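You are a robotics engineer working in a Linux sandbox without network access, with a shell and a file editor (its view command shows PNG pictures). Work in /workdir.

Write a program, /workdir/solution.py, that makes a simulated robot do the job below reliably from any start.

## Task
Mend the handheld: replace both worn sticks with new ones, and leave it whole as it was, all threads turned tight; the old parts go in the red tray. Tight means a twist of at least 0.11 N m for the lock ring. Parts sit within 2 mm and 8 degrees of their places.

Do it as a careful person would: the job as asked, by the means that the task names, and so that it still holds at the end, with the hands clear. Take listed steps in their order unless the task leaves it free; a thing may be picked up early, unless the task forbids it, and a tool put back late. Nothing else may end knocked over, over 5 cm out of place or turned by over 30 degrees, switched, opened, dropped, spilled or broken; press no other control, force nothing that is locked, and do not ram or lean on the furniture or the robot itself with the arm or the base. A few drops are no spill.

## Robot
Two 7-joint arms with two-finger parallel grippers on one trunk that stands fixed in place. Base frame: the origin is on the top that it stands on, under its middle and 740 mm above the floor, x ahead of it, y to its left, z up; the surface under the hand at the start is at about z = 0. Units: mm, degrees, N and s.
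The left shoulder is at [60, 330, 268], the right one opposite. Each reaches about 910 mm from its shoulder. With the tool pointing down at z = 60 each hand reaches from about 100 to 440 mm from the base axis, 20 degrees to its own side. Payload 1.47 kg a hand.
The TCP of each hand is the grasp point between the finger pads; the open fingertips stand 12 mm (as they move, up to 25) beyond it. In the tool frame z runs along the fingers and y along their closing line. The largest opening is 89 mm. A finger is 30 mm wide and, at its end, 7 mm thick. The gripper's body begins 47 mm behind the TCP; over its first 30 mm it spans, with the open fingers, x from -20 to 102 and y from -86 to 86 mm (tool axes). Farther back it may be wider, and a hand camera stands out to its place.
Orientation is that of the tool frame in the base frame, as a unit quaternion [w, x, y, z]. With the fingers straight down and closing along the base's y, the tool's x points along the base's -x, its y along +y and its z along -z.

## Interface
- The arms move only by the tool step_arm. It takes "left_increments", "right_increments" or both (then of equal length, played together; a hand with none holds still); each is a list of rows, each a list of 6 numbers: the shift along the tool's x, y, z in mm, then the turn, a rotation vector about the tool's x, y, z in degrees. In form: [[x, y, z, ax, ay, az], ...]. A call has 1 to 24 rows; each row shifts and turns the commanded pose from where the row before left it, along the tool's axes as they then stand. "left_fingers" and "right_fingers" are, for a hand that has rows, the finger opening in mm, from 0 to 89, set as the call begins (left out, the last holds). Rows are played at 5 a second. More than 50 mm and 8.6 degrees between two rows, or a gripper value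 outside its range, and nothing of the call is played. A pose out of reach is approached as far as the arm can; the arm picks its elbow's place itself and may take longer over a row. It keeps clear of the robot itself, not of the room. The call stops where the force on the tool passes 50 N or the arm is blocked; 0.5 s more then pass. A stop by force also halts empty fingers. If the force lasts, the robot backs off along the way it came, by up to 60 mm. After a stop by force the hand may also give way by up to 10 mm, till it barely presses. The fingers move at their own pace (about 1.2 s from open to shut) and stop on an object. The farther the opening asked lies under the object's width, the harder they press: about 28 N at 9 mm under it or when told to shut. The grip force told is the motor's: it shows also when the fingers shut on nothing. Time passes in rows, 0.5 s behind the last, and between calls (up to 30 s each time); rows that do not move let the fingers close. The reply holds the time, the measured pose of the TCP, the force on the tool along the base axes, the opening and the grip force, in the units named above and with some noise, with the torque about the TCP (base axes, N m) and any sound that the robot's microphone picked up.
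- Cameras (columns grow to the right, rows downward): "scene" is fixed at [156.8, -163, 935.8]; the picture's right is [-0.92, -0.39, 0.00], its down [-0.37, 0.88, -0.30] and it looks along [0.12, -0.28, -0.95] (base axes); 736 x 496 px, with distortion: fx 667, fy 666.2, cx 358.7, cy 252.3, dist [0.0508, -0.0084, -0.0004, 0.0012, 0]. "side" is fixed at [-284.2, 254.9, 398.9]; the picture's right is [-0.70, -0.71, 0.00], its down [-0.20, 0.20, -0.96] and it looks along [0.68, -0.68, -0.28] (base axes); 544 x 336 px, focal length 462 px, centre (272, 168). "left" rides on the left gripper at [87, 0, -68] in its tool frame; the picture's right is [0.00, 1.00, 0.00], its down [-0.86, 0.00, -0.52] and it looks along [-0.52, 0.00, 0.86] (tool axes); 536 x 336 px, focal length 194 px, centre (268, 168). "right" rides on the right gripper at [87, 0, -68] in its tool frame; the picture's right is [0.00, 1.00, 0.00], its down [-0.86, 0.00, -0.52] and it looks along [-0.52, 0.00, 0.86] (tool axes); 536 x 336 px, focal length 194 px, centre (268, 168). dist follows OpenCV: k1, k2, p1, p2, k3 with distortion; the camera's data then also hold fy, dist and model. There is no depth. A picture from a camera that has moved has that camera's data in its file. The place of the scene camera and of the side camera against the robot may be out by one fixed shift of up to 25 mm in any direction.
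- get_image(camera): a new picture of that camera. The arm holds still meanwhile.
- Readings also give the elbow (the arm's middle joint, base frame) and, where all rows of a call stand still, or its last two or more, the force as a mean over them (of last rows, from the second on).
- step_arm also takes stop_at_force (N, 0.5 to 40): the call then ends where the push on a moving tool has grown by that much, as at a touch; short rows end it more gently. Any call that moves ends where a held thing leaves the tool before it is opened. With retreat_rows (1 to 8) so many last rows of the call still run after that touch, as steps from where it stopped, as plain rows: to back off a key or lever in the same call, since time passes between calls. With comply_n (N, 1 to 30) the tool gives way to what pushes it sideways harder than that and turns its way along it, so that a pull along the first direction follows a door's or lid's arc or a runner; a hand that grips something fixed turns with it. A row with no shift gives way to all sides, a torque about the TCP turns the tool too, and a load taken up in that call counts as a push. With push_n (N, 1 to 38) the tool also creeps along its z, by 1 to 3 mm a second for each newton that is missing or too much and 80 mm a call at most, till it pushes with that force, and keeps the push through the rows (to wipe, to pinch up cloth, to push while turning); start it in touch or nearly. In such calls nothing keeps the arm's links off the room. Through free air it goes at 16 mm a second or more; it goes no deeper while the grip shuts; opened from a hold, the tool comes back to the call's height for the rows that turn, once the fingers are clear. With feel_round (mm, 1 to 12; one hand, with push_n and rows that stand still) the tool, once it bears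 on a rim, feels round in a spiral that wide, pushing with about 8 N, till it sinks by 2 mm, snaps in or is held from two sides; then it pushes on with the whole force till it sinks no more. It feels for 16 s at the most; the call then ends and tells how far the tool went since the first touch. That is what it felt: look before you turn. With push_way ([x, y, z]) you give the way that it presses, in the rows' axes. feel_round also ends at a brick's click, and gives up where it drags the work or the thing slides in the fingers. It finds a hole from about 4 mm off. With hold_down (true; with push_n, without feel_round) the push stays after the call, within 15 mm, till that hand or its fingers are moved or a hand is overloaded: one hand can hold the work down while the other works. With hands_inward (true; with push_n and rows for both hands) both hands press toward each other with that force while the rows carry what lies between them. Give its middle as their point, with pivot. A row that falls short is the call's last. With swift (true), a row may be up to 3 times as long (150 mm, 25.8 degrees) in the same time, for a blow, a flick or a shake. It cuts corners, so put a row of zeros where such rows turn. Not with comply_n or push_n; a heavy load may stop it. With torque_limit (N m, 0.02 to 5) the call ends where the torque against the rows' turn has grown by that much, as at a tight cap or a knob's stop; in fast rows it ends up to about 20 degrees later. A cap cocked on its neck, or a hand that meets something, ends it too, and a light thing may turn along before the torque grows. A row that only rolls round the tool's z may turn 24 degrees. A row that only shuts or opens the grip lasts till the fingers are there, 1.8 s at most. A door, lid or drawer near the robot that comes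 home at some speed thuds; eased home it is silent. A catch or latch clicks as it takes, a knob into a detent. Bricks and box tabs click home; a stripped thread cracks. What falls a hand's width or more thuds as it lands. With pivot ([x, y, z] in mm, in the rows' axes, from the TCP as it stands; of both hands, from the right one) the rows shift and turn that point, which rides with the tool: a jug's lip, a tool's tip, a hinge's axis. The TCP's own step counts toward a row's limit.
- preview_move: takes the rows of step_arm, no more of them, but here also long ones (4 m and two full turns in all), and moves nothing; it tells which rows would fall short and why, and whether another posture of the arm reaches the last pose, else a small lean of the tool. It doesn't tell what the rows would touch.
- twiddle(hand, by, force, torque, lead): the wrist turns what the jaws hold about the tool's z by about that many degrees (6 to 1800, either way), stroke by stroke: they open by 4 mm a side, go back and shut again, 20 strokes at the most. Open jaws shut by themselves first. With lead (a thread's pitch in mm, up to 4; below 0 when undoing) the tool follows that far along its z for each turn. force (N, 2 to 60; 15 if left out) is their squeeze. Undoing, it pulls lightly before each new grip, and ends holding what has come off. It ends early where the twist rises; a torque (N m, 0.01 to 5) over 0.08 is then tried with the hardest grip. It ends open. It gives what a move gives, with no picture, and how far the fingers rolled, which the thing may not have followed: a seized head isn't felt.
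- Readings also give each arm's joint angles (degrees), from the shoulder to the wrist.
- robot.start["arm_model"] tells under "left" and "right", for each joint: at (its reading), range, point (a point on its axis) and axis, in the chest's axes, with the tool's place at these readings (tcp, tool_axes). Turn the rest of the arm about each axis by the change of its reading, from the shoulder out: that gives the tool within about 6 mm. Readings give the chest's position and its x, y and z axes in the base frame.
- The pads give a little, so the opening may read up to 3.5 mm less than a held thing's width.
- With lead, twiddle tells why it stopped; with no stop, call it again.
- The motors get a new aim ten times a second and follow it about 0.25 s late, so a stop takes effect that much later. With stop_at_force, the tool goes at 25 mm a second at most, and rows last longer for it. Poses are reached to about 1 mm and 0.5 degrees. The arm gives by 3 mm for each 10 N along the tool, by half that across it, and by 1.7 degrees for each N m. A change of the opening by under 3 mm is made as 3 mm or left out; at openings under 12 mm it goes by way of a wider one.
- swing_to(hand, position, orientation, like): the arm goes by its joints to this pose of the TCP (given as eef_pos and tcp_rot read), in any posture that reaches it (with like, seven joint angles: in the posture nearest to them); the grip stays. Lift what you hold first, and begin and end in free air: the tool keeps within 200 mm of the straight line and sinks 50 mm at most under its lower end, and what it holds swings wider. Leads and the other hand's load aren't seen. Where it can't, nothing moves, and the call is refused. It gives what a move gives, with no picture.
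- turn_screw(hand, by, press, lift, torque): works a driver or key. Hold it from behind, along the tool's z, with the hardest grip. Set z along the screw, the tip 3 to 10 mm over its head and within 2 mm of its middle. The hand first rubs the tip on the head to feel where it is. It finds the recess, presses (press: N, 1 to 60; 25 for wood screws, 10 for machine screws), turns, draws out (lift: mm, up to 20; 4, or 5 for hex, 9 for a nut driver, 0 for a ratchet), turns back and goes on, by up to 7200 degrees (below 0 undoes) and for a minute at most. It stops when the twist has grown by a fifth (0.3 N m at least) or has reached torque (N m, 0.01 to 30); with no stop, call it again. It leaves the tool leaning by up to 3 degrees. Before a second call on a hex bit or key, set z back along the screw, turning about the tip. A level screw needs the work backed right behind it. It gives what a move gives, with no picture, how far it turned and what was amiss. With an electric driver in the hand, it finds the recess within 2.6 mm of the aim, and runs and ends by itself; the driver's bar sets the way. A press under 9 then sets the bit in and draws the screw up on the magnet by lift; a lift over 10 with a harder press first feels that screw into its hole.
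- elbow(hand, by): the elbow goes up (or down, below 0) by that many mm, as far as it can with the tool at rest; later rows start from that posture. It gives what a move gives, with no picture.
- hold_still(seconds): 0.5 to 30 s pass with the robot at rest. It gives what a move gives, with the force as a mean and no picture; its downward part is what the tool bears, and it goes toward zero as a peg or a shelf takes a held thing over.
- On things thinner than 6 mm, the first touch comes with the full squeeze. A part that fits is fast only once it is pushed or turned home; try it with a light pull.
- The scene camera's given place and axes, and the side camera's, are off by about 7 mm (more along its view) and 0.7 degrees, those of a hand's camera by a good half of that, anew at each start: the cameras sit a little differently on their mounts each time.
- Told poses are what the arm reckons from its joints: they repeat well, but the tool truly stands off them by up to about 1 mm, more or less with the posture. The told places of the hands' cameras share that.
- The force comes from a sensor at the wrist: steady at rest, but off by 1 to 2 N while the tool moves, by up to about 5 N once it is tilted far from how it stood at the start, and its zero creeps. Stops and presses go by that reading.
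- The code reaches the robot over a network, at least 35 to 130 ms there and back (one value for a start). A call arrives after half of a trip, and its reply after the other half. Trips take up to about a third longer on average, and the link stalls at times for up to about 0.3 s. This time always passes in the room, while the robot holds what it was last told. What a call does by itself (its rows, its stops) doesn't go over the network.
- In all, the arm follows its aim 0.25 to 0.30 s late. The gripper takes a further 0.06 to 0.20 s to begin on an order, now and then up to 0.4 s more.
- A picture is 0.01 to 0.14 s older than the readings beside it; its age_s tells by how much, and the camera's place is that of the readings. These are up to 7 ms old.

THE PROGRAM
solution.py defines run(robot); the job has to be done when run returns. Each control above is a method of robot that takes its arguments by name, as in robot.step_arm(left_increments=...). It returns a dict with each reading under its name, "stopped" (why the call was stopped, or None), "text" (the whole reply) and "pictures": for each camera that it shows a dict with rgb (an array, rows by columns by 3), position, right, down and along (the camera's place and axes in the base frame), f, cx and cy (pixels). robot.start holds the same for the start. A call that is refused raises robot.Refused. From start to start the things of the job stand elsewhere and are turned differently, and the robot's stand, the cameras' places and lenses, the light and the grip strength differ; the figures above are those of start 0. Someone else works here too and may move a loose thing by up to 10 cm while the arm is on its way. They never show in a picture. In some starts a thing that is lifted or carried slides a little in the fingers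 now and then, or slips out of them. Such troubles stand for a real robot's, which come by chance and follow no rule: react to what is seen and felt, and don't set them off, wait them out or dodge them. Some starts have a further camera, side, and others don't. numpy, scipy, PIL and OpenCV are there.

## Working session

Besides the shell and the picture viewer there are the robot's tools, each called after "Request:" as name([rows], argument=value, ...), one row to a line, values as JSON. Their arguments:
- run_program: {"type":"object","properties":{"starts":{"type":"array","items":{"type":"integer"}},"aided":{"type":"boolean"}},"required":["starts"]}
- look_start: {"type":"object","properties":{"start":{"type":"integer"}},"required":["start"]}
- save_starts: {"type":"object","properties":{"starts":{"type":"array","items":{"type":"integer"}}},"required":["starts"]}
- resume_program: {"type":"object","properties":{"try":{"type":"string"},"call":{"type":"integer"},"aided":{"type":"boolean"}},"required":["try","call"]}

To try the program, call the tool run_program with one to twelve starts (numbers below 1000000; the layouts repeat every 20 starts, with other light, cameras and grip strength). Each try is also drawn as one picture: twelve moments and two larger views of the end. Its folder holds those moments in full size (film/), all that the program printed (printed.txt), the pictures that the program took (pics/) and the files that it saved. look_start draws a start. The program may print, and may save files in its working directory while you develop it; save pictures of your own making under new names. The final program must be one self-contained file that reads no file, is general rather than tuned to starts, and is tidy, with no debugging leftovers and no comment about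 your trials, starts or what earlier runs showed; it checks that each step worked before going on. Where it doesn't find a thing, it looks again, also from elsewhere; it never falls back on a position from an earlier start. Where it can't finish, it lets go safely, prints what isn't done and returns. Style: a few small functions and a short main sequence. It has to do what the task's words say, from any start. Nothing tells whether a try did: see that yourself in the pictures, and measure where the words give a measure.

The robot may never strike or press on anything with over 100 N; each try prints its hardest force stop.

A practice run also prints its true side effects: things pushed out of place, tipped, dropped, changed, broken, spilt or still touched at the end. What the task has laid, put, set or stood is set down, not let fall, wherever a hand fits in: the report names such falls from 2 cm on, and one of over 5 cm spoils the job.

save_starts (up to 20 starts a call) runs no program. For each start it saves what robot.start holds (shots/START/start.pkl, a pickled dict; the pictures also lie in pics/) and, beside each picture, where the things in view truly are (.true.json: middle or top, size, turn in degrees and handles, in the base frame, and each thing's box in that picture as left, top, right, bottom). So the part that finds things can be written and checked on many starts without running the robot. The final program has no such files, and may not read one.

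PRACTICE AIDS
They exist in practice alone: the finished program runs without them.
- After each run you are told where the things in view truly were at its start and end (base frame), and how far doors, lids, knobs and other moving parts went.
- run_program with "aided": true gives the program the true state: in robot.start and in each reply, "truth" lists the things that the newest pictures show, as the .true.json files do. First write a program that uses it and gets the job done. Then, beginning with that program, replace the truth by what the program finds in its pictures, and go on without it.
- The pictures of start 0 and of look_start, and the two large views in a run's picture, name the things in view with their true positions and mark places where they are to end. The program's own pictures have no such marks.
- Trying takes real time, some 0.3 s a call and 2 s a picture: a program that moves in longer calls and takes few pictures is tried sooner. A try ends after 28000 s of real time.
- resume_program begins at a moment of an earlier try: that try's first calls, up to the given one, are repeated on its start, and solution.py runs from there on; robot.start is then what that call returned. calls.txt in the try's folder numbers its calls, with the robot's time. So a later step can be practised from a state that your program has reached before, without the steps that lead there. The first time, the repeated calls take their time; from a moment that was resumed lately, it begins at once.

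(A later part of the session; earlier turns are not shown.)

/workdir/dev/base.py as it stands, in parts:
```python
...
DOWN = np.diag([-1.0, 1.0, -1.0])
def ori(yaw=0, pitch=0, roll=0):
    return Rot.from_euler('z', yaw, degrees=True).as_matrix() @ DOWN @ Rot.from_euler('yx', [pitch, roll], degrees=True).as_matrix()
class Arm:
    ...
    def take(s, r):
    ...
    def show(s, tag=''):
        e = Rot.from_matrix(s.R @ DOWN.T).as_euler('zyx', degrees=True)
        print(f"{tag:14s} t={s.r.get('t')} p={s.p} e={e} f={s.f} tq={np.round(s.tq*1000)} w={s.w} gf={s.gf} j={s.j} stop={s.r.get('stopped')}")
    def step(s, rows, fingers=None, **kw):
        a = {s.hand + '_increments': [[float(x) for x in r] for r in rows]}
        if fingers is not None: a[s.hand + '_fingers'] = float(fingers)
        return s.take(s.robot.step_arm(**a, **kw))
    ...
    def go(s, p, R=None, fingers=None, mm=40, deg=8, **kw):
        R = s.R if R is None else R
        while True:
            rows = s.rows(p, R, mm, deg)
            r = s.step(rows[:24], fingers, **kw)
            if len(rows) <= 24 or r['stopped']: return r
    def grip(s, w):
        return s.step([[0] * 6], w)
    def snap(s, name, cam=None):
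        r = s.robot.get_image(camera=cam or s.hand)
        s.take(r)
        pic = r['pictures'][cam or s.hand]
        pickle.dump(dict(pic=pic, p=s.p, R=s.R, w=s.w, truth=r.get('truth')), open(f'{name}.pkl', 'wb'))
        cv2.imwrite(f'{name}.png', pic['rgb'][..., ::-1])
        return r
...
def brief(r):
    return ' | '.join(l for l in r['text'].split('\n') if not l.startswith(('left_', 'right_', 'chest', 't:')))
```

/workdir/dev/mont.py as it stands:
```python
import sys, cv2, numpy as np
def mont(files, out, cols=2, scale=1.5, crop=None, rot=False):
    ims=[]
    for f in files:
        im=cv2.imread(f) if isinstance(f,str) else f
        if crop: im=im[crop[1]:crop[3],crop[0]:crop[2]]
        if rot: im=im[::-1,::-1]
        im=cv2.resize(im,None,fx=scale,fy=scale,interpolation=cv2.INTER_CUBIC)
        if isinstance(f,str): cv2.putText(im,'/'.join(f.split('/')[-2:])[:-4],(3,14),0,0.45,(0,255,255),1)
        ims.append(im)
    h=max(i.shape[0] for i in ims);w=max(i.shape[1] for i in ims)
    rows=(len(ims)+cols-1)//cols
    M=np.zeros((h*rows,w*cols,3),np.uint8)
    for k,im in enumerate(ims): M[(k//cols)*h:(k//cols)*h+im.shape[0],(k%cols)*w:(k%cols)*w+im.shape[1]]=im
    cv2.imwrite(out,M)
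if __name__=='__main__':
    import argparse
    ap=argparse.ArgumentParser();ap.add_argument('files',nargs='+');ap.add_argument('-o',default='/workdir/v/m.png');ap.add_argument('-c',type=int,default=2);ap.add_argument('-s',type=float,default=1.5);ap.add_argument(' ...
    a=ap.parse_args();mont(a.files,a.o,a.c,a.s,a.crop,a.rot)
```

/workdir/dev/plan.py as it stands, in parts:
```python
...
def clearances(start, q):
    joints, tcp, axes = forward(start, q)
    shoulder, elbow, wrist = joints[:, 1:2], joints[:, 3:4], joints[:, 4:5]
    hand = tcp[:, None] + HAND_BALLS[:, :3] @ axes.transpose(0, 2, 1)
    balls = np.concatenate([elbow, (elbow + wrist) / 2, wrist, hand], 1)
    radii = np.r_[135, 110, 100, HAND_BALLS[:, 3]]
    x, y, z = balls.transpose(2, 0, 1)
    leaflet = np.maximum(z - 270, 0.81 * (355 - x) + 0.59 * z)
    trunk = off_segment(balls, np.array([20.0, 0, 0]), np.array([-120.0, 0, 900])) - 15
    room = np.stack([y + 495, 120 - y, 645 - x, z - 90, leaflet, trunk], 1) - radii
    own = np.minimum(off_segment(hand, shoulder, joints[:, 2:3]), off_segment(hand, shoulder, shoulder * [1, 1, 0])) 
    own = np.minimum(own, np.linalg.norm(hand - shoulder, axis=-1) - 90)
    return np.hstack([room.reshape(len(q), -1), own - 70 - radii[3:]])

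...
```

Request:
run_program(starts=[11,13], aided=true)

```text
start 11: the program ran to its end; ended at 44 s after 32 calls; force stops 0; side effects: none; picture: runs/009_start11/film.png
truly, at the start (base frame, mm): new stick middle [295.0, -164.0, 22.0], turned -86.0 degrees; new stick middle [299.0, -218.0, 22.0], turned -86.0 degrees; lock ring middle [192.0, -221.0, 33.0], turned -90.0 degrees; lock ring middle [192.0, -389.0, 33.0], turned -90.0 degrees; worn stick middle [190.0, -221.0, 32.0], turned -90.0 degrees; worn stick middle [190.0, -389.0, 32.0], turned -90.0 degrees; red tray top [301.0, -410.0, 4.0], turned -90.0 degrees; leaflet middle [464.0, -340.0, 133.0], turned -88.0 degrees; wiring chart middle [536.0, 135.0, 133.0], turned -90.0 degrees; drift logger middle [388.0, 52.0, 33.0], turned -90.0 degrees; stick jig middle [388.0, 218.0, 45.0], turned -90.0 degrees; blue plug middle [270.0, -55.0, 6.0], turned -180.0 degrees; red plug middle [227.0, -55.0, 6.0], turned -180.0 degrees; green tray middle [299.0, -191.0, 6.0], turned -86.0 degrees; red tray middle [301.0, -410.0, 9.0], turned -90.0 degrees; yellow plug middle [184.0, -55.0, 6.0], turned -180.0 degrees
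truly, at the end (base frame, mm): new stick middle [295.0, -164.0, 22.0], turned -86.0 degrees; new stick middle [299.0, -218.0, 22.0], turned -86.0 degrees; lock ring middle [192.0, -221.0, 33.0], turned -90.0 degrees; lock ring middle [192.0, -389.0, 33.0], turned -90.0 degrees; worn stick middle [190.0, -221.0, 32.0], turned -90.0 degrees; worn stick middle [190.0, -389.0, 32.0], turned -90.0 degrees; red tray top [301.0, -410.0, 4.0], turned -90.0 degrees; green tray middle [299.0, -191.0, 6.0], turned -86.0 degrees; handheld middle [180.0, -305.0, 20.0], turned -90.0 degrees; red plug middle [227.0, -55.0, 6.0], turned -180.0 degrees; blue plug middle [270.0, -55.0, 6.0], turned -180.0 degrees; yellow plug middle [184.0, -55.0, 6.0], turned -180.0 degrees; green plug middle [141.0, -55.0, 6.0], turned -180.0 degrees; red tray middle [301.0, -410.0, 9.0], turned -90.0 degrees; leaflet middle [464.0, -340.0, 133.0], turned -88.0 degrees; drift logger middle [388.0, 52.0, 33.0], turned -90.0 degrees
.6] e=[-174.84    0.12    0.11] f=[ 0.3 -0.1  0.3] tq=[20. 60.  0.] w=60.8 gf=0.0 j=[  61.6   60.9 -111.9  174.2 -115.   -63.3   62.7] stop=None
right joints allow a turn about the tool's z of: [90.0, -30.0]
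1 right hand would fall short: row 11, 12, 13, 14, 15, 16, 17,  the arm would meet the robot's body; short by 0.0 mm and 11.0 degrees; no clear posture reaches the last pose from here; it does with the tool turned by [-9.0, 12.0, 0.0] degrees about the base axes)
-1 right hand would fall short: row 5, 6, 7, 8, 9, 10, 11, 12,   the arm would meet the robot's body; short by 0.0 mm and 10.0 degrees; no clear posture reaches the last pose from here; it does with the tool turned by [-5.0, 14.0, 0.0] degrees about the base axes)
back           t=30.1 p=[ 231.6 -389.5  109.5] e=[-89.84   0.16   0.16] f=[-0.2 -0.4  0.1] tq=[ 70. -30.   0.] w=60.8 gf=0.0 j=[  77.    44.6 -121.2  159.7 -134.7  -57.4    7.7] stop=None
pre            t=32.5 p=[ 233.5 -220.2  110.8] e=[-90.    -0.24   0.24] f=[-0.3 -0.1  0. ] tq=[ 30. -40. -10.] w=60.8 gf=0.0 j=[ 112.4   67.5 -113.2  159.2 -119.   -76.7   41.9] stop=None
pre            t=35.3 p=[ 232.5 -222.   109.5] e=[-175.07   -0.12   -0.22] f=[ 0.1 -0.1 -0.5] tq=[20. 20.  0.] w=60.8 gf=0.1 j=[ 112.3   68.  -113.   159.5 -118.9  -76.9  126.7] stop=None
pre            t=37.6 p=[ 191.1 -219.8   89.9] e=[-175.19    0.     -0.  ] f=[ 0.2 -0.1  0. ] tq=[30. 30.  0.] w=60.8 gf=0.0 j=[ 128.2   57.1 -116.6  165.8 -123.5  -64.3  137.5] stop=None
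low            t=38.4 p=[ 191.2 -221.2   55. ] e=[-175.19    0.11   -0.  ] f=[ 0.1 -0.6  0.2] tq=[90. 20.  0.] w=60.8 gf=0.1 j=[ 124.5   52.8 -108.3  168.3 -116.1  -57.4  133. ] stop=None
right joints allow a turn about the tool's z of: [40.0, -200.0]
1 right hand would fall short: row 6, 7, 8, 9, 10, 11, 12, 13,  row 6, 7, 8, 9, 10, 11, 12, 13, 14, 15, 16, 17, 18, 19, 20, 21, 22, 23 (row 6: the arm would meet the robot's body; short by 0.0 mm and 12.0 degrees; another posture of the arm reaches the last pose)
-1 right hand would fall short: row 21, 22, 23, 24 (row 21: the right hand would fall short: row 21, 22, 23, 24 (row 21: the arm would meet the robot's body; short by 0.0 mm and 10.0 degrees; another posture of the arm reaches the last pose)
back           t=43.8 p=[ 232.  -220.   109.5] e=[-89.84   0.     0.16] f=[ 0.7 -0.4 -0.1] tq=[ 60. 100. -10.] w=60.8 gf=0.0 j=[ 134.7   30.3 -120.1  153.4 -144.4  -48.9   75.5] stop=None
right joints allow a turn about the tool's z of: [140.0, -280.0]

start 13: the program ran to its end; ended at 40 s after 32 calls; force stops 0; side effects: none; picture: runs/009_start13/film.png
truly, at the start (base frame, mm): new stick middle [305.0, -76.0, 22.0], turned -93.0 degrees; new stick middle [302.0, -130.0, 22.0], turned -93.0 degrees; lock ring middle [192.0, -121.0, 33.0], turned -90.0 degrees; lock ring middle [192.0, -289.0, 33.0], turned -90.0 degrees; worn stick middle [190.0, -121.0, 32.0], turned -90.0 degrees; worn stick middle [190.0, -289.0, 32.0], turned -90.0 degrees; red tray top [289.0, -251.0, 4.0], turned -80.0 degrees; leaflet middle [475.0, -247.0, 133.0], turned -86.0 degrees; drift logger middle [388.0, 152.0, 33.0], turned -90.0 degrees; red tray middle [289.0, -251.0, 9.0], turned -80.0 degrees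; wiring chart middle [536.0, 235.0, 133.0], turned -90.0 degrees; green tray middle [305.0, -103.0, 6.0], turned -93.0 degrees; blue plug middle [270.0, 45.0, 6.0], turned -180.0 degrees; red plug middle [227.0, 45.0, 6.0], turned -180.0 degrees; handheld middle [180.0, -205.0, 20.0], turned -90.0 degrees; yellow plug middle [184.0, 45.0, 6.0], turned -180.0 degrees
truly, at the end (base frame, mm): new stick middle [305.0, -76.0, 22.0], turned -93.0 degrees; new stick middle [302.0, -130.0, 22.0], turned -93.0 degrees; lock ring middle [192.0, -121.0, 33.0], turned -90.0 degrees; lock ring middle [192.0, -289.0, 33.0], turned -90.0 degrees; worn stick middle [190.0, -121.0, 32.0], turned -90.0 degrees; worn stick middle [190.0, -289.0, 32.0], turned -90.0 degrees; red tray top [289.0, -251.0, 4.0], turned -80.0 degrees; green tray middle [305.0, -103.0, 6.0], turned -93.0 degrees; handheld middle [180.0, -205.0, 20.0], turned -90.0 degrees; red tray middle [289.0, -251.0, 9.0], turned -80.0 degrees; red plug middle [227.0, 45.0, 6.0], turned -180.0 degrees; blue plug middle [270.0, 45.0, 6.0], turned -180.0 degrees; yellow plug middle [184.0, 45.0, 6.0], turned -180.0 degrees; green plug middle [141.0, 45.0, 6.0], turned -180.0 degrees; leaflet middle [475.0, -247.0, 133.0], turned -86.0 degrees; stick jig middle [388.0, 318.0, 45.0], turned -90.0 degrees
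90.2] e=[-175.07   -0.34    0.01] f=[-0.1 -0.1 -0.3] tq=[ 20.   0. -10.] w=60.8 gf=0.1 j=[ 103.1   70.7 -121.1  173.6 -122.6  -74.   103.7] stop=None
low            t=23.0 p=[ 191.6 -288.5   55.2] e=[-175.07   -0.11    0.  ] f=[ 0.2 -0.1  0. ] tq=[10. 20.  0.] w=60.8 gf=0.1 j=[ 101.9   66.7 -111.5  176.2 -112.9  -68.   100.8] stop=None
right joints allow a turn about the tool's z of: [50.0, -80.0]
1 right hand would fall short: row 6, 7, 8, 9, 10, 11, 12, 13,  the arm would meet the robot's body; short by 0.0 mm and 10.0 degrees; no clear posture reaches the last pose from here; it does with the tool turned by [-9.0, 12.0, 0.0] degrees about the base axes)
-1 right hand would fall short: row 9, 10, 11, 12, 13, 14, 15,  hort: row 9, 10, 11, 12, 13, 14, 15, 16, 17, 18, 19, 20, 21, 22, 23, 24 (row 9: the arm would meet the robot's body; short by 0.0 mm and 10.0 degrees; another posture of the arm reaches the last pose)
back           t=28.0 p=[ 232.3 -289.4  110.1] e=[-89.84   0.16   0.32] f=[0. 0. 0.] tq=[-10.  10.  10.] w=60.8 gf=0.0 j=[ 110.2   45.3 -122.8  160.7 -134.8  -57.8   39.2] stop=None
pre            t=29.8 p=[ 232.  -120.4  108.8] e=[-90.08   0.16  -0.16] f=[-0.1 -0.1 -0.2] tq=[  0. -20. -10.] w=60.8 gf=0.0 j=[ 124.4   58.1 -102.2  144.6 -118.8  -71.1   71.3] stop=None
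pre            t=32.6 p=[ 232.2 -121.7  110.6] e=[-175.41    0.     -0.  ] f=[-0.2 -0.2  0.1] tq=[ 10. -30. -10.] w=60.8 gf=0.0 j=[ 123.6   63.  -103.5  145.5 -116.3  -75.1  153.8] stop=None
pre            t=33.7 p=[ 192.  -121.4   89.4] e=[-174.84   -0.12   -0.11] f=[-0.2 -0.2  0.2] tq=[ 20. -30.  10.] w=60.8 gf=0.0 j=[ 132.7   64.9 -102.9  152.1 -113.1  -73.7  155.9] stop=None
low            t=34.5 p=[ 192.  -121.3   55.2] e=[-174.84   -0.01   -0.11] f=[-0.1 -0.7  0.2] tq=[ 90. -10. -10.] w=60.8 gf=0.0 j=[ 130.5   64.2  -95.9  153.7 -107.2  -69.5  153.4] stop=None
right joints allow a turn about the tool's z of: [20.0, -360.0]
1 right hand would fall short: row 4, 5, 6, 7, 8, 9, 10, 11, 1  5, 6, 7, 8, 9, 10, 11, 12, 13, 14, 15, 16, 17, 18, 19, 20, 21 (row 4: joint 6, 7 at its end (1 is at the shoulder); short by 0.0 mm and 12.0 degrees; another posture of the arm reaches the last pose)
-1 every row is in reach every row is in reach
back           t=39.5 p=[ 232.  -119.2  109.8] e=[-90.    -0.41  -0.24] f=[ 0.1 -0.2  0.1] tq=[ 20.  10. -20.] w=60.8 gf=0.0 j=[ 128.7   41.7  -99.8  142.2 -130.1  -58.2   83.9] stop=None
right joints allow a turn about the tool's z of: [80.0, -310.0]
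```

```bash
cd /workdir; grep -v "^\[\|would\|allow" runs/009_start11/printed.txt | cut -c1-200 | sed 's/f=.*j=/j=/' | head -12; grep -v "^\[\|would\|allow" runs/009_start13/printed.txt | cut -c1-200 | sed 's/f=.*j=/j=/'| head -10; R=runs/009_start11;  python3 dev/mont.py $R/ov.png $R/ov90.png $R/ring0_hi.png $R/ring0_lo.png -s 1.3 -o v/a.png
```

```text
left           t=4.2 p=[330.6 299.7 350.2] e=[-0.11 -0.    0.11] j=[  19.8  -40.5   -8.6  130.9   -5.7   89.3 -166.8] stop=None
via            t=8.2 p=[ 509.8 -428.9  582.1] e=[-89.44  -8.13 -54.47] j=[ 102.4   22.4 -111.6   83.   -30.9   86.6 -105.3] stop=None
via            t=10.2 p=[ 590.2 -294.4  778. ] e=[-153.4   -50.39 -116.26] j=[ 109.7   34.4 -126.7   91.9  -60.9   22.7  -55.1] stop=None
via            t=11.7 p=[ 551.7 -112.5  823.4] e=[145.57 -66.62 168.82] j=[ 116.4   30.2 -130.4   81.5  -83.4  -10.6  -44.3] stop=None
via            t=13.8 p=[ 290.2 -278.   200.6] e=[-1.62  1.82  0.94] j=[ 108.2   36.9 -121.6  138.5 -146.4  -69.1  -32.4] stop=None
y-90           t=17.1 p=[ 300.7 -280.7  180. ] e=[-90.    -0.32  -0.  ] j=[  92.1   58.3 -117.7  143.6 -129.7  -79.    34.5] stop=None
pre            t=19.4 p=[ 232.7 -388.9  110.3] e=[-89.84   0.24  -0.24] j=[  78.1   44.4 -121.5  159.5 -135.1  -57.1    9. ] stop=None
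pre            t=22.2 p=[ 231.9 -388.4  110.9] e=[-175.07    0.     -0.  ] j=[  64.5   67.  -117.1  163.2 -122.1  -75.4   75. ] stop=None
pre            t=23.5 p=[ 192.6 -389.4   89.5] e=[-174.96   -0.11    0.01] j=[  63.4   65.1 -120.3  171.4 -123.3  -69.7   66.3] stop=None
low            t=24.3 p=[ 191.5 -388.5   55.6] e=[-174.84    0.12    0.11] j=[  61.6   60.9 -111.9  174.2 -115.   -63.3   62.7] stop=None
back           t=30.1 p=[ 231.6 -389.5  109.5] e=[-89.84   0.16   0.16] j=[  77.    44.6 -121.2  159.7 -134.7  -57.4    7.7] stop=None
pre            t=32.5 p=[ 233.5 -220.2  110.8] e=[-90.    -0.24   0.24] j=[ 112.4   67.5 -113.2  159.2 -119.   -76.7   41.9] stop=None
left           t=3.7 p=[329.6 300.4 349.1] e=[-0.11  0.   -0.23] j=[  25.5  -41.5  -12.5  131.2   -8.    89.6 -163.9] stop=None
via            t=7.2 p=[ 555.1 -209.3  565.6] e=[ 39.86 -51.63  -4.55] j=[-14.9 -24.8  25.5 107.1  -4.1  45.4 152.9] stop=None
via            t=9.7 p=[486.5 -46.4 840.1] e=[-78.18 -31.19 126.66] j=[ 49.9  -1.7 -35.7  83.2 -53.8 -42.7  75.7] stop=None
via            t=11.0 p=[482.9  25.9 737.4] e=[-53.57 -26.65 106.15] j=[ 74.    3.9 -61.4  82.3 -72.6 -49.3  56.2] stop=None
via            t=13.7 p=[ 290.7 -277.6  200.5] e=[-1.62  1.82  0.94] j=[ 108.    36.8 -121.3  138.3 -146.5  -69.1  -32.1] stop=None
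y-90           t=16.9 p=[ 300.2 -279.7  180.4] e=[-90.     0.08  -0.08] j=[  91.9   58.8 -117.5  143.4 -129.7  -79.5   34.5] stop=None
pre            t=18.2 p=[ 231.1 -289.8  109.5] e=[-89.84  -0.    -0.16] j=[ 100.8   60.4 -119.1  163.4 -125.8  -69.3   26.1] stop=None
pre            t=21.0 p=[ 233.3 -288.9  109.6] e=[-175.19   -0.23    0.01] j=[  96.8   67.6 -117.6  164.3 -122.   -75.5  106.3] stop=None
pre            t=22.2 p=[ 191.6 -289.1   90.2] e=[-175.07   -0.34    0.01] j=[ 103.1   70.7 -121.1  173.6 -122.6  -74.   103.7] stop=None
low            t=23.0 p=[ 191.6 -288.5   55.2] e=[-175.07   -0.11    0.  ] j=[ 101.9   66.7 -111.5  176.2 -112.9  -68.   100.8] stop=None
```

View /workdir/v/a.png

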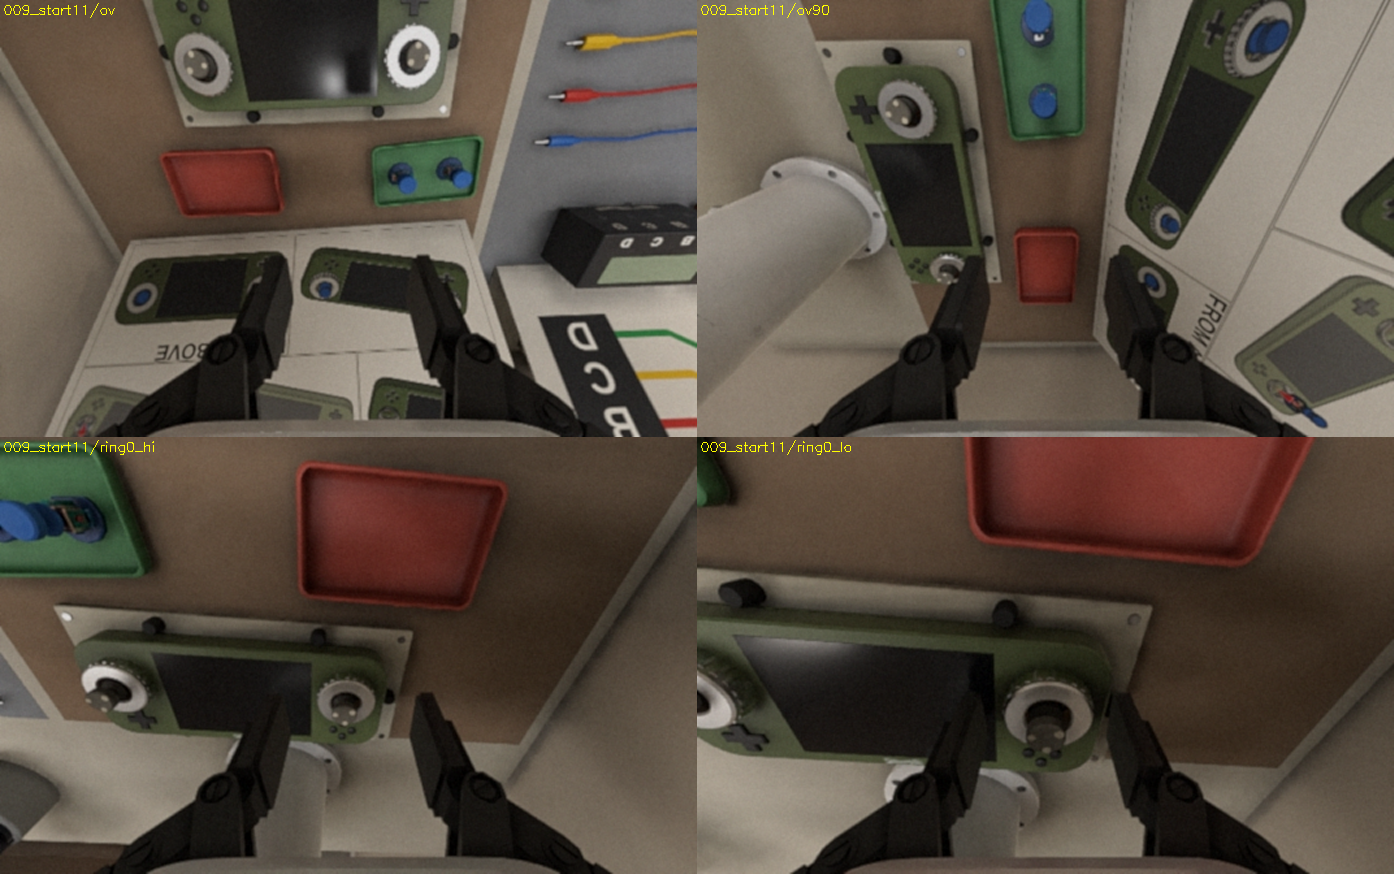

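```bash
cd /workdir; sed -i 's/axis=-1) - 90)/axis=-1) - 20)/' dev/plan.py; grep -n "" runs/009_start11/calls.txt | head -14 | tr '\n' ';'; cat > dev/e6.py <<'EOF'
def run(robot):
    a = Arm(robot); a.show('start')
    c = np.array([192, -389, 33.])
    a.go([230, -128, 120], ori(-90)); a.show('tbl')
    for w in (60, 52, 44, 18, 0):
        a.go([200, -128, 40], ori(-90), fingers=w); a.step([[0]*6]*4); a.show(f'w{w}')
        r = a.step([[0, 0, 2, 0, 0, 0]] * 20, stop_at_force=3); a.show('touch'); print(brief(r))
        r = a.take(robot.hold_still(seconds=0.6)); a.show('still')
    a.go([230, -128, 110], fingers=56)
    a.go([c[0] + 45, c[1], 110], ori(-90)); a.show('pre')
    a.go([c[0] + 45, c[1], 110], ori(-175)); a.go([c[0] + 45, c[1], 110], ori(-200)); a.show('pre')
    a.go([c[0], c[1], 80], ori(-200)); a.go([c[0], c[1], 75], ori(-200), mm=3); a.show('pre'); a.snap('r0')
    print(a.r.keys())
EOF
cat dev/base.py dev/plan.py dev/e6.py > solution.py
```

```text
1:1 1.0 s step_arm;2:2 4.2 s step_arm;3:3 5.6 s step_arm;4:4 8.2 s swing_to;5:5 10.2 s swing_to;6:6 11.7 s swing_to;7:7 13.8 s swing_to;8:8 13.9 s get_image;9:9 17.1 s step_arm;10:10 17.1 s get_image;11:11 19.4 s step_arm;12:12 22.2 s step_arm;13:13 22.3 s get_image;14:14 23.5 s step_arm;
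```

Request:
resume_program(try="009_start11", call=10, aided=true)

```text
start 11: the program ran to its end; ended at 63 s after 28 calls; force stops 0; side effects: none; picture: runs/010_start11/film.png
truly, at the start (base frame, mm): new stick middle [295.0, -164.0, 22.0], turned -86.0 degrees; new stick middle [299.0, -218.0, 22.0], turned -86.0 degrees; lock ring middle [192.0, -221.0, 33.0], turned -90.0 degrees; lock ring middle [192.0, -389.0, 33.0], turned -90.0 degrees; worn stick middle [190.0, -221.0, 32.0], turned -90.0 degrees; worn stick middle [190.0, -389.0, 32.0], turned -90.0 degrees; red tray top [301.0, -410.0, 4.0], turned -90.0 degrees; leaflet middle [464.0, -340.0, 133.0], turned -88.0 degrees; wiring chart middle [536.0, 135.0, 133.0], turned -90.0 degrees; drift logger middle [388.0, 52.0, 33.0], turned -90.0 degrees; stick jig middle [388.0, 218.0, 45.0], turned -90.0 degrees; blue plug middle [270.0, -55.0, 6.0], turned -180.0 degrees; red plug middle [227.0, -55.0, 6.0], turned -180.0 degrees; green tray middle [299.0, -191.0, 6.0], turned -86.0 degrees; red tray middle [301.0, -410.0, 9.0], turned -90.0 degrees; yellow plug middle [184.0, -55.0, 6.0], turned -180.0 degrees
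truly, at the end (base frame, mm): new stick middle [295.0, -164.0, 22.0], turned -86.0 degrees; new stick middle [299.0, -218.0, 22.0], turned -86.0 degrees; lock ring middle [192.0, -221.0, 33.0], turned -90.0 degrees; lock ring middle [192.0, -389.0, 33.0], turned -90.0 degrees; worn stick middle [190.0, -221.0, 32.0], turned -90.0 degrees; worn stick middle [190.0, -389.0, 32.0], turned -90.0 degrees; red tray top [301.0, -410.0, 4.0], turned -90.0 degrees; handheld middle [180.0, -305.0, 20.0], turned -90.0 degrees; red tray middle [301.0, -410.0, 9.0], turned -90.0 degrees; green tray middle [299.0, -191.0, 6.0], turned -86.0 degrees; leaflet middle [464.0, -340.0, 133.0], turned -88.0 degrees; stick jig middle [388.0, 218.0, 45.0], turned -90.0 degrees; yellow plug middle [184.0, -55.0, 6.0], turned -180.0 degrees; red plug middle [227.0, -55.0, 6.0], turned -180.0 degrees; green plug middle [141.0, -55.0, 6.0], turned -180.0 degrees; blue plug middle [270.0, -55.0, 6.0], turned -180.0 degrees
=43.2 p=[ 199.8 -128.3   40. ] e=[-90.16  -0.08   0.08] f=[ 0.1 -0.3 -0.1] tq=[60. 20.  0.] w=17.5 gf=0.1 j=[ 127.4   58.5  -92.4  154.5 -106.7  -62.8   66.3] stop=None
touch          t=45.6 p=[ 200.3 -128.    25.3] e=[-90.16  -0.08   0.08] f=[-0.2 -0.3  0.4] tq=[  0. -30.  10.] w=17.5 gf=0.0 j=[ 125.6   58.1  -88.9  154.9 -103.8  -60.9   64.7] stop=stopped in row 9 (right hand): the force on the tool changed by as much as was asked; the commanded pose now lies on the row's line, as far along as the tool got
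right joints allow a turn about the tool's z of: [40.0, -310.0] | stopped in row 9 (right hand): the force on the tool changed by as much as was asked; the commanded pose now lies on the row's line, as far along as the tool got
still          t=46.8 p=[ 200.3 -127.9   25.3] e=[-90.16  -0.08   0.08] f=[-0.1  0.   0.3] tq=[  0. -20.   0.] w=17.5 gf=0.0 j=[ 125.6   58.   -88.9  154.9 -103.8  -60.9   64.7] stop=None
w0             t=49.7 p=[ 199.4 -128.5   40.2] e=[-90.16  -0.08   0.08] f=[ 0.   0.  -0.1] tq=[  0. -10.   0.] w=0.0 gf=19.9 j=[ 127.5   58.1  -92.5  154.5 -106.9  -62.5   66.5] stop=None
touch          t=52.3 p=[ 199.7 -128.4   24.4] e=[-90.16  -0.16  -0.  ] f=[ 0.2 -0.3  0.6] tq=[ 0. 20.  0.] w=0.0 gf=20.4 j=[ 125.6   57.6  -88.7  154.9 -103.9  -60.4   64.8] stop=stopped in row 10 (right hand): the force on the tool changed by as much as was asked; the commanded pose now lies on the row's line, as far along as the tool got
right joints allow a turn about the tool's z of: [40.0, -310.0] | stopped in row 10 (right hand): the force on the tool changed by as much as was asked; the commanded pose now lies on the row's line, as far along as the tool got
still          t=53.5 p=[ 199.7 -128.3   24.4] e=[-90.16  -0.08   0.08] f=[ 0.1 -0.2  0.4] tq=[10. 20.  0.] w=0.0 gf=20.8 j=[ 125.6   57.6  -88.7  154.9 -103.9  -60.4   64.8] stop=None
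pre            t=56.9 p=[ 237.5 -389.4  110. ] e=[-89.92   0.08   0.08] f=[ 0.   0.6 -0.2] tq=[-70. -20.   0.] w=56.0 gf=0.1 j=[  90.    30.6 -126.3  156.1 -146.8  -48.4   25.8] stop=None
pre            t=61.2 p=[ 236.9 -389.3  109.3] e=[159.96  -0.04   0.23] f=[-0.2 -0.2 -0.1] tq=[ 40. -20.   0.] w=56.0 gf=0.2 j=[  67.4   59.5 -117.   161.5 -124.6  -69.2  105.1] stop=None
pre            t=63.2 p=[ 192.4 -389.2   75.3] e=[160.08   0.36  -0.05] f=[ 0.6  0.  -0.3] tq=[-10.  80.   0.] w=56.0 gf=0.1 j=[  67.    56.2 -119.1  171.3 -124.   -60.6   95.8] stop=None
dict_keys(['stopped', 'text', 'taken', 'truth', 'pictures'])
```

```bash
cd /workdir; grep "^touch\|^still" runs/010_start11/printed.txt | cut -c1-150 | sed 's/e=.*f=\[/f=[/'; tail -3 runs/010_start11/calls.txt; cat > dev/e7.py <<'EOF'
def run(robot):
    a = Arm(robot); a.take(robot.hold_still(seconds=0.5)); a.show('start')
    c = np.array([192, -389, 33.])
    a.go([c[0], c[1], 53.5], ori(-200), mm=5, stop_at_force=4); a.show('down')
    a.go([c[0], c[1], 53.5], ori(-200), mm=5, stop_at_force=4); a.show('down'); a.snap('down')
    r = a.take(robot.twiddle(hand='right', by=-180, force=30, lead=-1.0)); a.show('tw'); print(brief(r)); print([k for k in r if not k.startswith(('left_', 'right_'))])
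    r = a.snap('tw'); print([t for t in r['truth'] if 'ring' in t['name']])
EOF
cat dev/base.py dev/plan.py dev/e7.py > solution.py
```

```text
touch          t=25.9 p=[ 199.4 -127.5   22.2] f=[ 0.9 -0.7  4.2] tq=[  50. -120.  -20.] w=54.0 gf=1.6 j=[ 125.5   59.7  -88.
still          t=27.1 p=[ 198.4 -127.8   21.2] f=[-0.3  0.   0.1] tq=[  0. -50.   0.] w=59.5 gf=0.0 j=[ 125.6   59.6  -88.2  
touch          t=32.6 p=[ 200.1 -127.7   22.7] f=[-0.5 -0.2  0.6] tq=[ 10. -50. -10.] w=51.5 gf=0.0 j=[ 125.3   59.   -88.3  
still          t=33.8 p=[ 200.2 -127.7   22.7] f=[-0.5  0.   0.5] tq=[ 10. -50.   0.] w=51.5 gf=0.0 j=[ 125.3   59.   -88.3  
touch          t=39.2 p=[ 200.2 -127.7   23.7] f=[-0.1 -0.2  0.4] tq=[ 60. -10.  10.] w=43.5 gf=0.1 j=[ 125.4   58.6  -88.5  
still          t=40.4 p=[ 200.2 -127.8   23.7] f=[-0.1  0.   0.3] tq=[ 50. -20.   0.] w=43.5 gf=0.1 j=[ 125.4   58.6  -88.5  
touch          t=45.6 p=[ 200.3 -128.    25.3] f=[-0.2 -0.3  0.4] tq=[  0. -30.  10.] w=17.5 gf=0.0 j=[ 125.6   58.1  -88.9  
still          t=46.8 p=[ 200.3 -127.9   25.3] f=[-0.1  0.   0.3] tq=[  0. -20.   0.] w=17.5 gf=0.0 j=[ 125.6   58.   -88.9  
touch          t=52.3 p=[ 199.7 -128.4   24.4] f=[ 0.2 -0.3  0.6] tq=[ 0. 20.  0.] w=0.0 gf=20.4 j=[ 125.6   57.6  -88.7  154
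still          t=53.5 p=[ 199.7 -128.3   24.4] f=[ 0.1 -0.2  0.4] tq=[10. 20.  0.] w=0.0 gf=20.8 j=[ 125.6   57.6  -88.7  154
36 62.2 s step_arm
37 63.2 s step_arm
38 63.4 s get_image
```

```bash
cd /workdir; sed -i 's/53.5/54.5/g' dev/e7.py; cat dev/base.py dev/plan.py dev/e7.py > solution.py
```

```text
(no output)
```

Request:
resume_program(try="010_start11", call=37, aided=true)

```text
start 11: the program ran to its end; ended at 89 s after 6 calls; force stops 0; side effects: hh ring1 is still touched; picture: runs/011_start11/film.png
truly, at the start (base frame, mm): new stick middle [295.0, -164.0, 22.0], turned -86.0 degrees; new stick middle [299.0, -218.0, 22.0], turned -86.0 degrees; lock ring middle [192.0, -221.0, 33.0], turned -90.0 degrees; lock ring middle [192.0, -389.0, 33.0], turned -90.0 degrees; worn stick middle [190.0, -221.0, 32.0], turned -90.0 degrees; worn stick middle [190.0, -389.0, 32.0], turned -90.0 degrees; red tray top [301.0, -410.0, 4.0], turned -90.0 degrees; leaflet middle [464.0, -340.0, 133.0], turned -88.0 degrees; wiring chart middle [536.0, 135.0, 133.0], turned -90.0 degrees; drift logger middle [388.0, 52.0, 33.0], turned -90.0 degrees; stick jig middle [388.0, 218.0, 45.0], turned -90.0 degrees; blue plug middle [270.0, -55.0, 6.0], turned -180.0 degrees; red plug middle [227.0, -55.0, 6.0], turned -180.0 degrees; green tray middle [299.0, -191.0, 6.0], turned -86.0 degrees; red tray middle [301.0, -410.0, 9.0], turned -90.0 degrees; yellow plug middle [184.0, -55.0, 6.0], turned -180.0 degrees
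truly, at the end (base frame, mm): new stick middle [295.0, -164.0, 22.0], turned -86.0 degrees; new stick middle [299.0, -218.0, 22.0], turned -86.0 degrees; lock ring middle [192.0, -221.0, 33.0], turned -90.0 degrees; lock ring middle [193.0, -389.0, 33.0], turned 31.0 degrees; worn stick middle [190.0, -221.0, 32.0], turned -90.0 degrees; worn stick middle [191.0, -389.0, 32.0], turned -90.0 degrees; red tray top [301.0, -410.0, 4.0], turned -90.0 degrees; handheld middle [180.0, -305.0, 20.0], turned -90.0 degrees; red tray middle [301.0, -410.0, 9.0], turned -90.0 degrees; green tray middle [299.0, -191.0, 6.0], turned -86.0 degrees; leaflet middle [464.0, -340.0, 133.0], turned -88.0 degrees; stick jig middle [388.0, 218.0, 45.0], turned -90.0 degrees; yellow plug middle [184.0, -55.0, 6.0], turned -180.0 degrees; red plug middle [227.0, -55.0, 6.0], turned -180.0 degrees; green plug middle [141.0, -55.0, 6.0], turned -180.0 degrees; blue plug middle [270.0, -55.0, 6.0], turned -180.0 degrees
start          t=64.3 p=[ 192.5 -389.1   75. ] e=[160.08   0.34   0.06] f=[0.  0.  0.2] tq=[0. 0. 0.] w=56.0 gf=0.2 j=[  67.    56.2 -119.1  171.4 -123.9  -60.6   95.7] stop=None
down           t=66.0 p=[ 191.3 -388.4   55.1] e=[159.96  -0.19  -0.27] f=[ 0.2 -0.1  0.4] tq=[20. 40.  0.] w=56.0 gf=0.1 j=[  65.7   53.1 -115.4  173.6 -119.1  -55.9   92.4] stop=None
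down           t=66.8 p=[ 192.9 -389.6   54. ] e=[160.08  -0.02   0.11] f=[ 0.  -0.2  0.1] tq=[50.  0.  0.] w=56.0 gf=0.0 j=[  64.6   52.3 -114.4  173.1 -118.9  -55.6   92.2] stop=None
tw             t=88.6 p=[ 191.9 -387.7   55. ] e=[-65.6    0.03   0.16] f=[ 0.3 -0.1 -0.4] tq=[30. 20. 10.] w=43.5 gf=23.9 j=[  84.3   28.6 -127.1  168.3 -140.4  -36.8  -14.3] stop=the arm has no room for the strokes
fingers rolled: -126.0 | strokes: 5 | stopped: the arm has no room for the strokes
['stopped', 'text', 't', 'chest position', 'chest axes', 'fingers rolled', 'strokes', 'truth', 'pictures']
[{'name': 'lock ring', 'centre': [192.0, -221.0, 33.0], 'size': [44.0, 44.0, 11.0], 'yaw': -90.0, 'tilt': 0, 'foot_top_z': [27.0, 38.0]}, {'name': 'lock ring', 'centre': [193.0, -389.0, 33.0], 'size': [44.0, 44.0, 11.0], 'yaw': 31.0, 'tilt': 0, 'foot_top_z': [28.0, 39.0]}]
```

```bash
cd /workdir; cat > dev/e8.py <<'EOF'
def short(a, tag):
    e = Rot.from_matrix(a.R @ DOWN.T).as_euler('zyx', degrees=True)
    t = [x for x in a.r.get('truth', []) if x['name'] == 'lock ring' and x['centre'][1] < -300]
    print(f"{tag:7s} t={a.r['t']} p={a.p} e={e} f={a.f} tq={np.round(a.tq*100).astype(int)} w={a.w} gf={a.gf} {(a.r['stopped'] or '')[:70]}", [(x['centre'], x['yaw'], x['tilt'], x['foot_top_z']) for x in t])
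def run(robot):
    a = Arm(robot); a.take(robot.hold_still(seconds=0.5)); short(a, 'start')
    c = np.array([192, -389, 33.])
    a.go([c[0], c[1], 54.5], ori(-200), mm=5); short(a, 'down')
    for k in range(3): a.take(robot.hold_still(seconds=0.5)); short(a, 'hold')
    a.step([[0]*6]); short(a, 'zero')
    a.step([[0, 0, 0, 0, 0, 15]] * 3, 52); short(a, 'wind')
    a.snap('s')
    for k in range(6):
        a.grip(30); short(a, 'shut')
        a.step([[0, 0, -0.1, 0, 0, -15]] * 6); short(a, 'turn')
        a.grip(52)
        a.step([[0, 0, 0, 0, 0, 22.5]] * 4); short(a, 'back')
    a.snap('e')
EOF
cat dev/base.py dev/plan.py dev/e8.py > solution.py
```

```text
(no output)
```

Request:
resume_program(try="010_start11", call=37, aided=true)

```text
start 11: the program ran to its end; ended at 107 s after 33 calls; force stops 0; side effects: none; picture: runs/012_start11/film.png
truly, at the start (base frame, mm): new stick middle [295.0, -164.0, 22.0], turned -86.0 degrees; new stick middle [299.0, -218.0, 22.0], turned -86.0 degrees; lock ring middle [192.0, -221.0, 33.0], turned -90.0 degrees; lock ring middle [192.0, -389.0, 33.0], turned -90.0 degrees; worn stick middle [190.0, -221.0, 32.0], turned -90.0 degrees; worn stick middle [190.0, -389.0, 32.0], turned -90.0 degrees; red tray top [301.0, -410.0, 4.0], turned -90.0 degrees; leaflet middle [464.0, -340.0, 133.0], turned -88.0 degrees; wiring chart middle [536.0, 135.0, 133.0], turned -90.0 degrees; drift logger middle [388.0, 52.0, 33.0], turned -90.0 degrees; stick jig middle [388.0, 218.0, 45.0], turned -90.0 degrees; blue plug middle [270.0, -55.0, 6.0], turned -180.0 degrees; red plug middle [227.0, -55.0, 6.0], turned -180.0 degrees; green tray middle [299.0, -191.0, 6.0], turned -86.0 degrees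; red tray middle [301.0, -410.0, 9.0], turned -90.0 degrees; yellow plug middle [184.0, -55.0, 6.0], turned -180.0 degrees
truly, at the end (base frame, mm): new stick middle [295.0, -164.0, 22.0], turned -86.0 degrees; new stick middle [299.0, -218.0, 22.0], turned -86.0 degrees; lock ring middle [191.0, -221.0, 33.0], turned -90.0 degrees; lock ring middle [191.0, -389.0, 35.0], turned 92.0 degrees; worn stick middle [189.0, -221.0, 32.0], turned -90.0 degrees; worn stick middle [189.0, -389.0, 32.0], turned -90.0 degrees; red tray top [301.0, -410.0, 4.0], turned -90.0 degrees; handheld middle [179.0, -305.0, 20.0], turned -90.0 degrees; red tray middle [301.0, -410.0, 9.0], turned -90.0 degrees; green tray middle [299.0, -191.0, 6.0], turned -86.0 degrees; leaflet middle [464.0, -340.0, 133.0], turned -88.0 degrees; stick jig middle [388.0, 218.0, 45.0], turned -90.0 degrees; yellow plug middle [184.0, -55.0, 6.0], turned -180.0 degrees; red plug middle [227.0, -55.0, 6.0], turned -180.0 degrees; green plug middle [141.0, -55.0, 6.0], turned -180.0 degrees; blue plug middle [270.0, -55.0, 6.0], turned -180.0 degrees
1.5 gf=0.2  [([192.0, -389.0, 33.0], 0.0, 0, [28.0, 39.0])]
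shut    t=78.6 p=[ 191.4 -388.8   55.4] e=[114.75  -0.52  -0.47] f=[-0.3  0.6  0.4] tq=[ 1 -4 -1] w=43.5 gf=25.1  [([192.0, -389.0, 33.0], 0.0, 0, [28.0, 39.0])]
turn    t=80.4 p=[ 191.6 -389.2   55.9] e=[-154.93   -0.16   -0.2 ] f=[-0.1 -0.6  0.2] tq=[ 3  5 -2] w=43.5 gf=25.0  [([192.0, -389.0, 33.0], 91.0, 0, [28.0, 39.0])]
back    t=83.1 p=[ 191.8 -389.6   56.3] e=[114.65  -0.13  -0.22] f=[ 0.2 -0.6  0. ] tq=[ 8  4 -2] w=51.5 gf=0.0  [([192.0, -389.0, 33.0], 91.0, 0, [28.0, 39.0])]
shut    t=84.3 p=[ 191.6 -389.3   56.3] e=[114.75  -0.1   -0.06] f=[0.5 0.2 0.5] tq=[ 4  5 -1] w=43.5 gf=24.8  [([192.0, -389.0, 33.0], 91.0, 0, [28.0, 39.0])]
turn    t=86.1 p=[ 191.4 -389.3   56.6] e=[-154.93   -0.25   -0.06] f=[0.  0.6 0.4] tq=[ 6 -1 -1] w=43.5 gf=24.9  [([191.0, -389.0, 34.0], -179.0, 0, [28.0, 39.0])]
back    t=89.1 p=[ 191.5 -389.3   57.1] e=[114.59  -0.14  -0.63] f=[ 0.2 -0.2 -0.1] tq=[3 3 0] w=51.5 gf=0.1  [([191.0, -389.0, 34.0], -179.0, 0, [28.0, 39.0])]
shut    t=90.4 p=[ 191.7 -389.2   57.1] e=[114.75  -0.14  -0.63] f=[0.2 0.  0.2] tq=[ 3  0 -2] w=43.5 gf=25.2  [([192.0, -389.0, 34.0], -179.0, 0, [28.0, 39.0])]
turn    t=92.2 p=[ 191.5 -389.2   57.5] e=[-155.04   -0.14   -0.09] f=[-0.4 -0.1  0.4] tq=[ 3  2 -2] w=43.5 gf=25.0  [([192.0, -389.0, 34.0], -89.0, 0, [29.0, 40.0])]
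back    t=95.0 p=[ 191.8 -388.9   57.3] e=[114.81  -0.01  -0.41] f=[ 0.1  0.1 -0.2] tq=[1 1 0] w=51.5 gf=0.2  [([191.0, -389.0, 34.0], -89.0, 0, [29.0, 40.0])]
shut    t=96.5 p=[ 191.7 -388.9   57.4] e=[114.91  -0.01  -0.41] f=[-0.4  0.1  0.4] tq=[ 2 -2 -1] w=43.5 gf=24.5  [([192.0, -389.0, 34.0], -89.0, 0, [29.0, 40.0])]
turn    t=98.3 p=[ 191.4 -389.3   57.7] e=[-155.04   -0.25   -0.06] f=[ 0.2 -0.6  0.1] tq=[3 4 2] w=43.5 gf=24.7  [([192.0, -389.0, 35.0], 1.0, 0, [29.0, 40.0])]
back    t=101.0 p=[ 191.4 -389.2   58.2] e=[114.65  -0.36  -0.5 ] f=[-0.1 -0.2 -0.1] tq=[ 4 -2  0] w=51.5 gf=0.0  [([192.0, -389.0, 35.0], 1.0, 0, [29.0, 40.0])]
shut    t=102.4 p=[ 191.4 -389.2   58.2] e=[114.75  -0.26  -0.44] f=[-0.3  0.   0.3] tq=[ 5 -2 -1] w=43.5 gf=24.9  [([192.0, -389.0, 35.0], 1.0, 0, [29.0, 40.0])]
turn    t=104.2 p=[ 191.4 -389.2   58.4] e=[-154.93   -0.25   -0.06] f=[ 0.4 -0.7  0.1] tq=[7 2 1] w=43.5 gf=25.0  [([191.0, -389.0, 35.0], 92.0, 0, [29.0, 41.0])]
back    t=106.9 p=[ 191.6 -388.7   57.9] e=[114.75   0.03  -0.25] f=[0.2 0.3 0.1] tq=[-1  4  1] w=52.5 gf=0.0  [([191.0, -389.0, 35.0], 92.0, 0, [29.0, 40.0])]
```

```bash
cd /workdir; head -14 runs/012_start11/printed.txt
```

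```text
start   t=64.3 p=[ 192.5 -389.1   75. ] e=[160.08   0.34   0.06] f=[0.  0.  0.2] tq=[0 0 0] w=56.0 gf=0.2  [([192.0, -389.0, 33.0], -90.0, 0, [27.0, 38.0])]
down    t=66.0 p=[ 191.3 -388.4   55.1] e=[159.96  -0.19  -0.27] f=[ 0.2 -0.1  0.4] tq=[2 4 0] w=56.0 gf=0.1  [([192.0, -389.0, 33.0], -90.0, 0, [27.0, 38.0])]
hold    t=67.1 p=[ 191.4 -388.6   55.3] e=[159.96  -0.19  -0.27] f=[0.4 0.  0.4] tq=[1 6 0] w=56.0 gf=0.0  [([192.0, -389.0, 33.0], -90.0, 0, [27.0, 38.0])]
hold    t=68.2 p=[ 191.4 -388.6   55.3] e=[159.96  -0.19  -0.27] f=[ 0.3 -0.1  0.3] tq=[2 4 0] w=56.0 gf=0.0  [([192.0, -389.0, 33.0], -90.0, 0, [27.0, 38.0])]
hold    t=69.3 p=[ 191.4 -388.6   55.3] e=[159.96  -0.19  -0.27] f=[0.4 0.  0.4] tq=[1 6 0] w=56.0 gf=0.0  [([192.0, -389.0, 33.0], -90.0, 0, [27.0, 38.0])]
zero    t=70.1 p=[ 191.4 -388.6   55.3] e=[159.96  -0.19  -0.27] f=[ 0.3 -0.1  0.3] tq=[1 4 0] w=56.0 gf=0.1  [([192.0, -389.0, 33.0], -90.0, 0, [27.0, 38.0])]
wind    t=71.3 p=[ 192.  -388.9   55.1] e=[114.49  -0.14  -0.63] f=[ 0.1  0.1 -0.1] tq=[-1  1  1] w=52.0 gf=0.1  [([192.0, -389.0, 33.0], -90.0, 0, [27.0, 38.0])]
shut    t=72.9 p=[ 192.1 -388.9   55.1] e=[114.65  -0.2   -0.54] f=[0.2 0.4 0.3] tq=[0 0 0] w=43.5 gf=24.7  [([192.0, -389.0, 33.0], -90.0, 0, [27.0, 38.0])]
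turn    t=74.7 p=[ 191.9 -389.1   55.5] e=[-155.04   -0.14   -0.09] f=[-0.6 -0.2  0.2] tq=[ 0 -1  0] w=43.5 gf=25.0  [([192.0, -389.0, 33.0], 0.0, 0, [28.0, 39.0])]
back    t=77.3 p=[ 192.1 -389.1   55. ] e=[114.59   0.02  -0.67] f=[-0.2 -0.2 -0.3] tq=[ 3 -3  1] w=51.5 gf=0.2  [([192.0, -389.0, 33.0], 0.0, 0, [28.0, 39.0])]
shut    t=78.6 p=[ 191.4 -388.8   55.4] e=[114.75  -0.52  -0.47] f=[-0.3  0.6  0.4] tq=[ 1 -4 -1] w=43.5 gf=25.1  [([192.0, -389.0, 33.0], 0.0, 0, [28.0, 39.0])]
turn    t=80.4 p=[ 191.6 -389.2   55.9] e=[-154.93   -0.16   -0.2 ] f=[-0.1 -0.6  0.2] tq=[ 3  5 -2] w=43.5 gf=25.0  [([192.0, -389.0, 33.0], 91.0, 0, [28.0, 39.0])]
back    t=83.1 p=[ 191.8 -389.6   56.3] e=[114.65  -0.13  -0.22] f=[ 0.2 -0.6  0. ] tq=[ 8  4 -2] w=51.5 gf=0.0  [([192.0, -389.0, 33.0], 91.0, 0, [28.0, 39.0])]
shut    t=84.3 p=[ 191.6 -389.3   56.3] e=[114.75  -0.1   -0.06] f=[0.5 0.2 0.5] tq=[ 4  5 -1] w=43.5 gf=24.8  [([192.0, -389.0, 33.0], 91.0, 0, [28.0, 39.0])]
```

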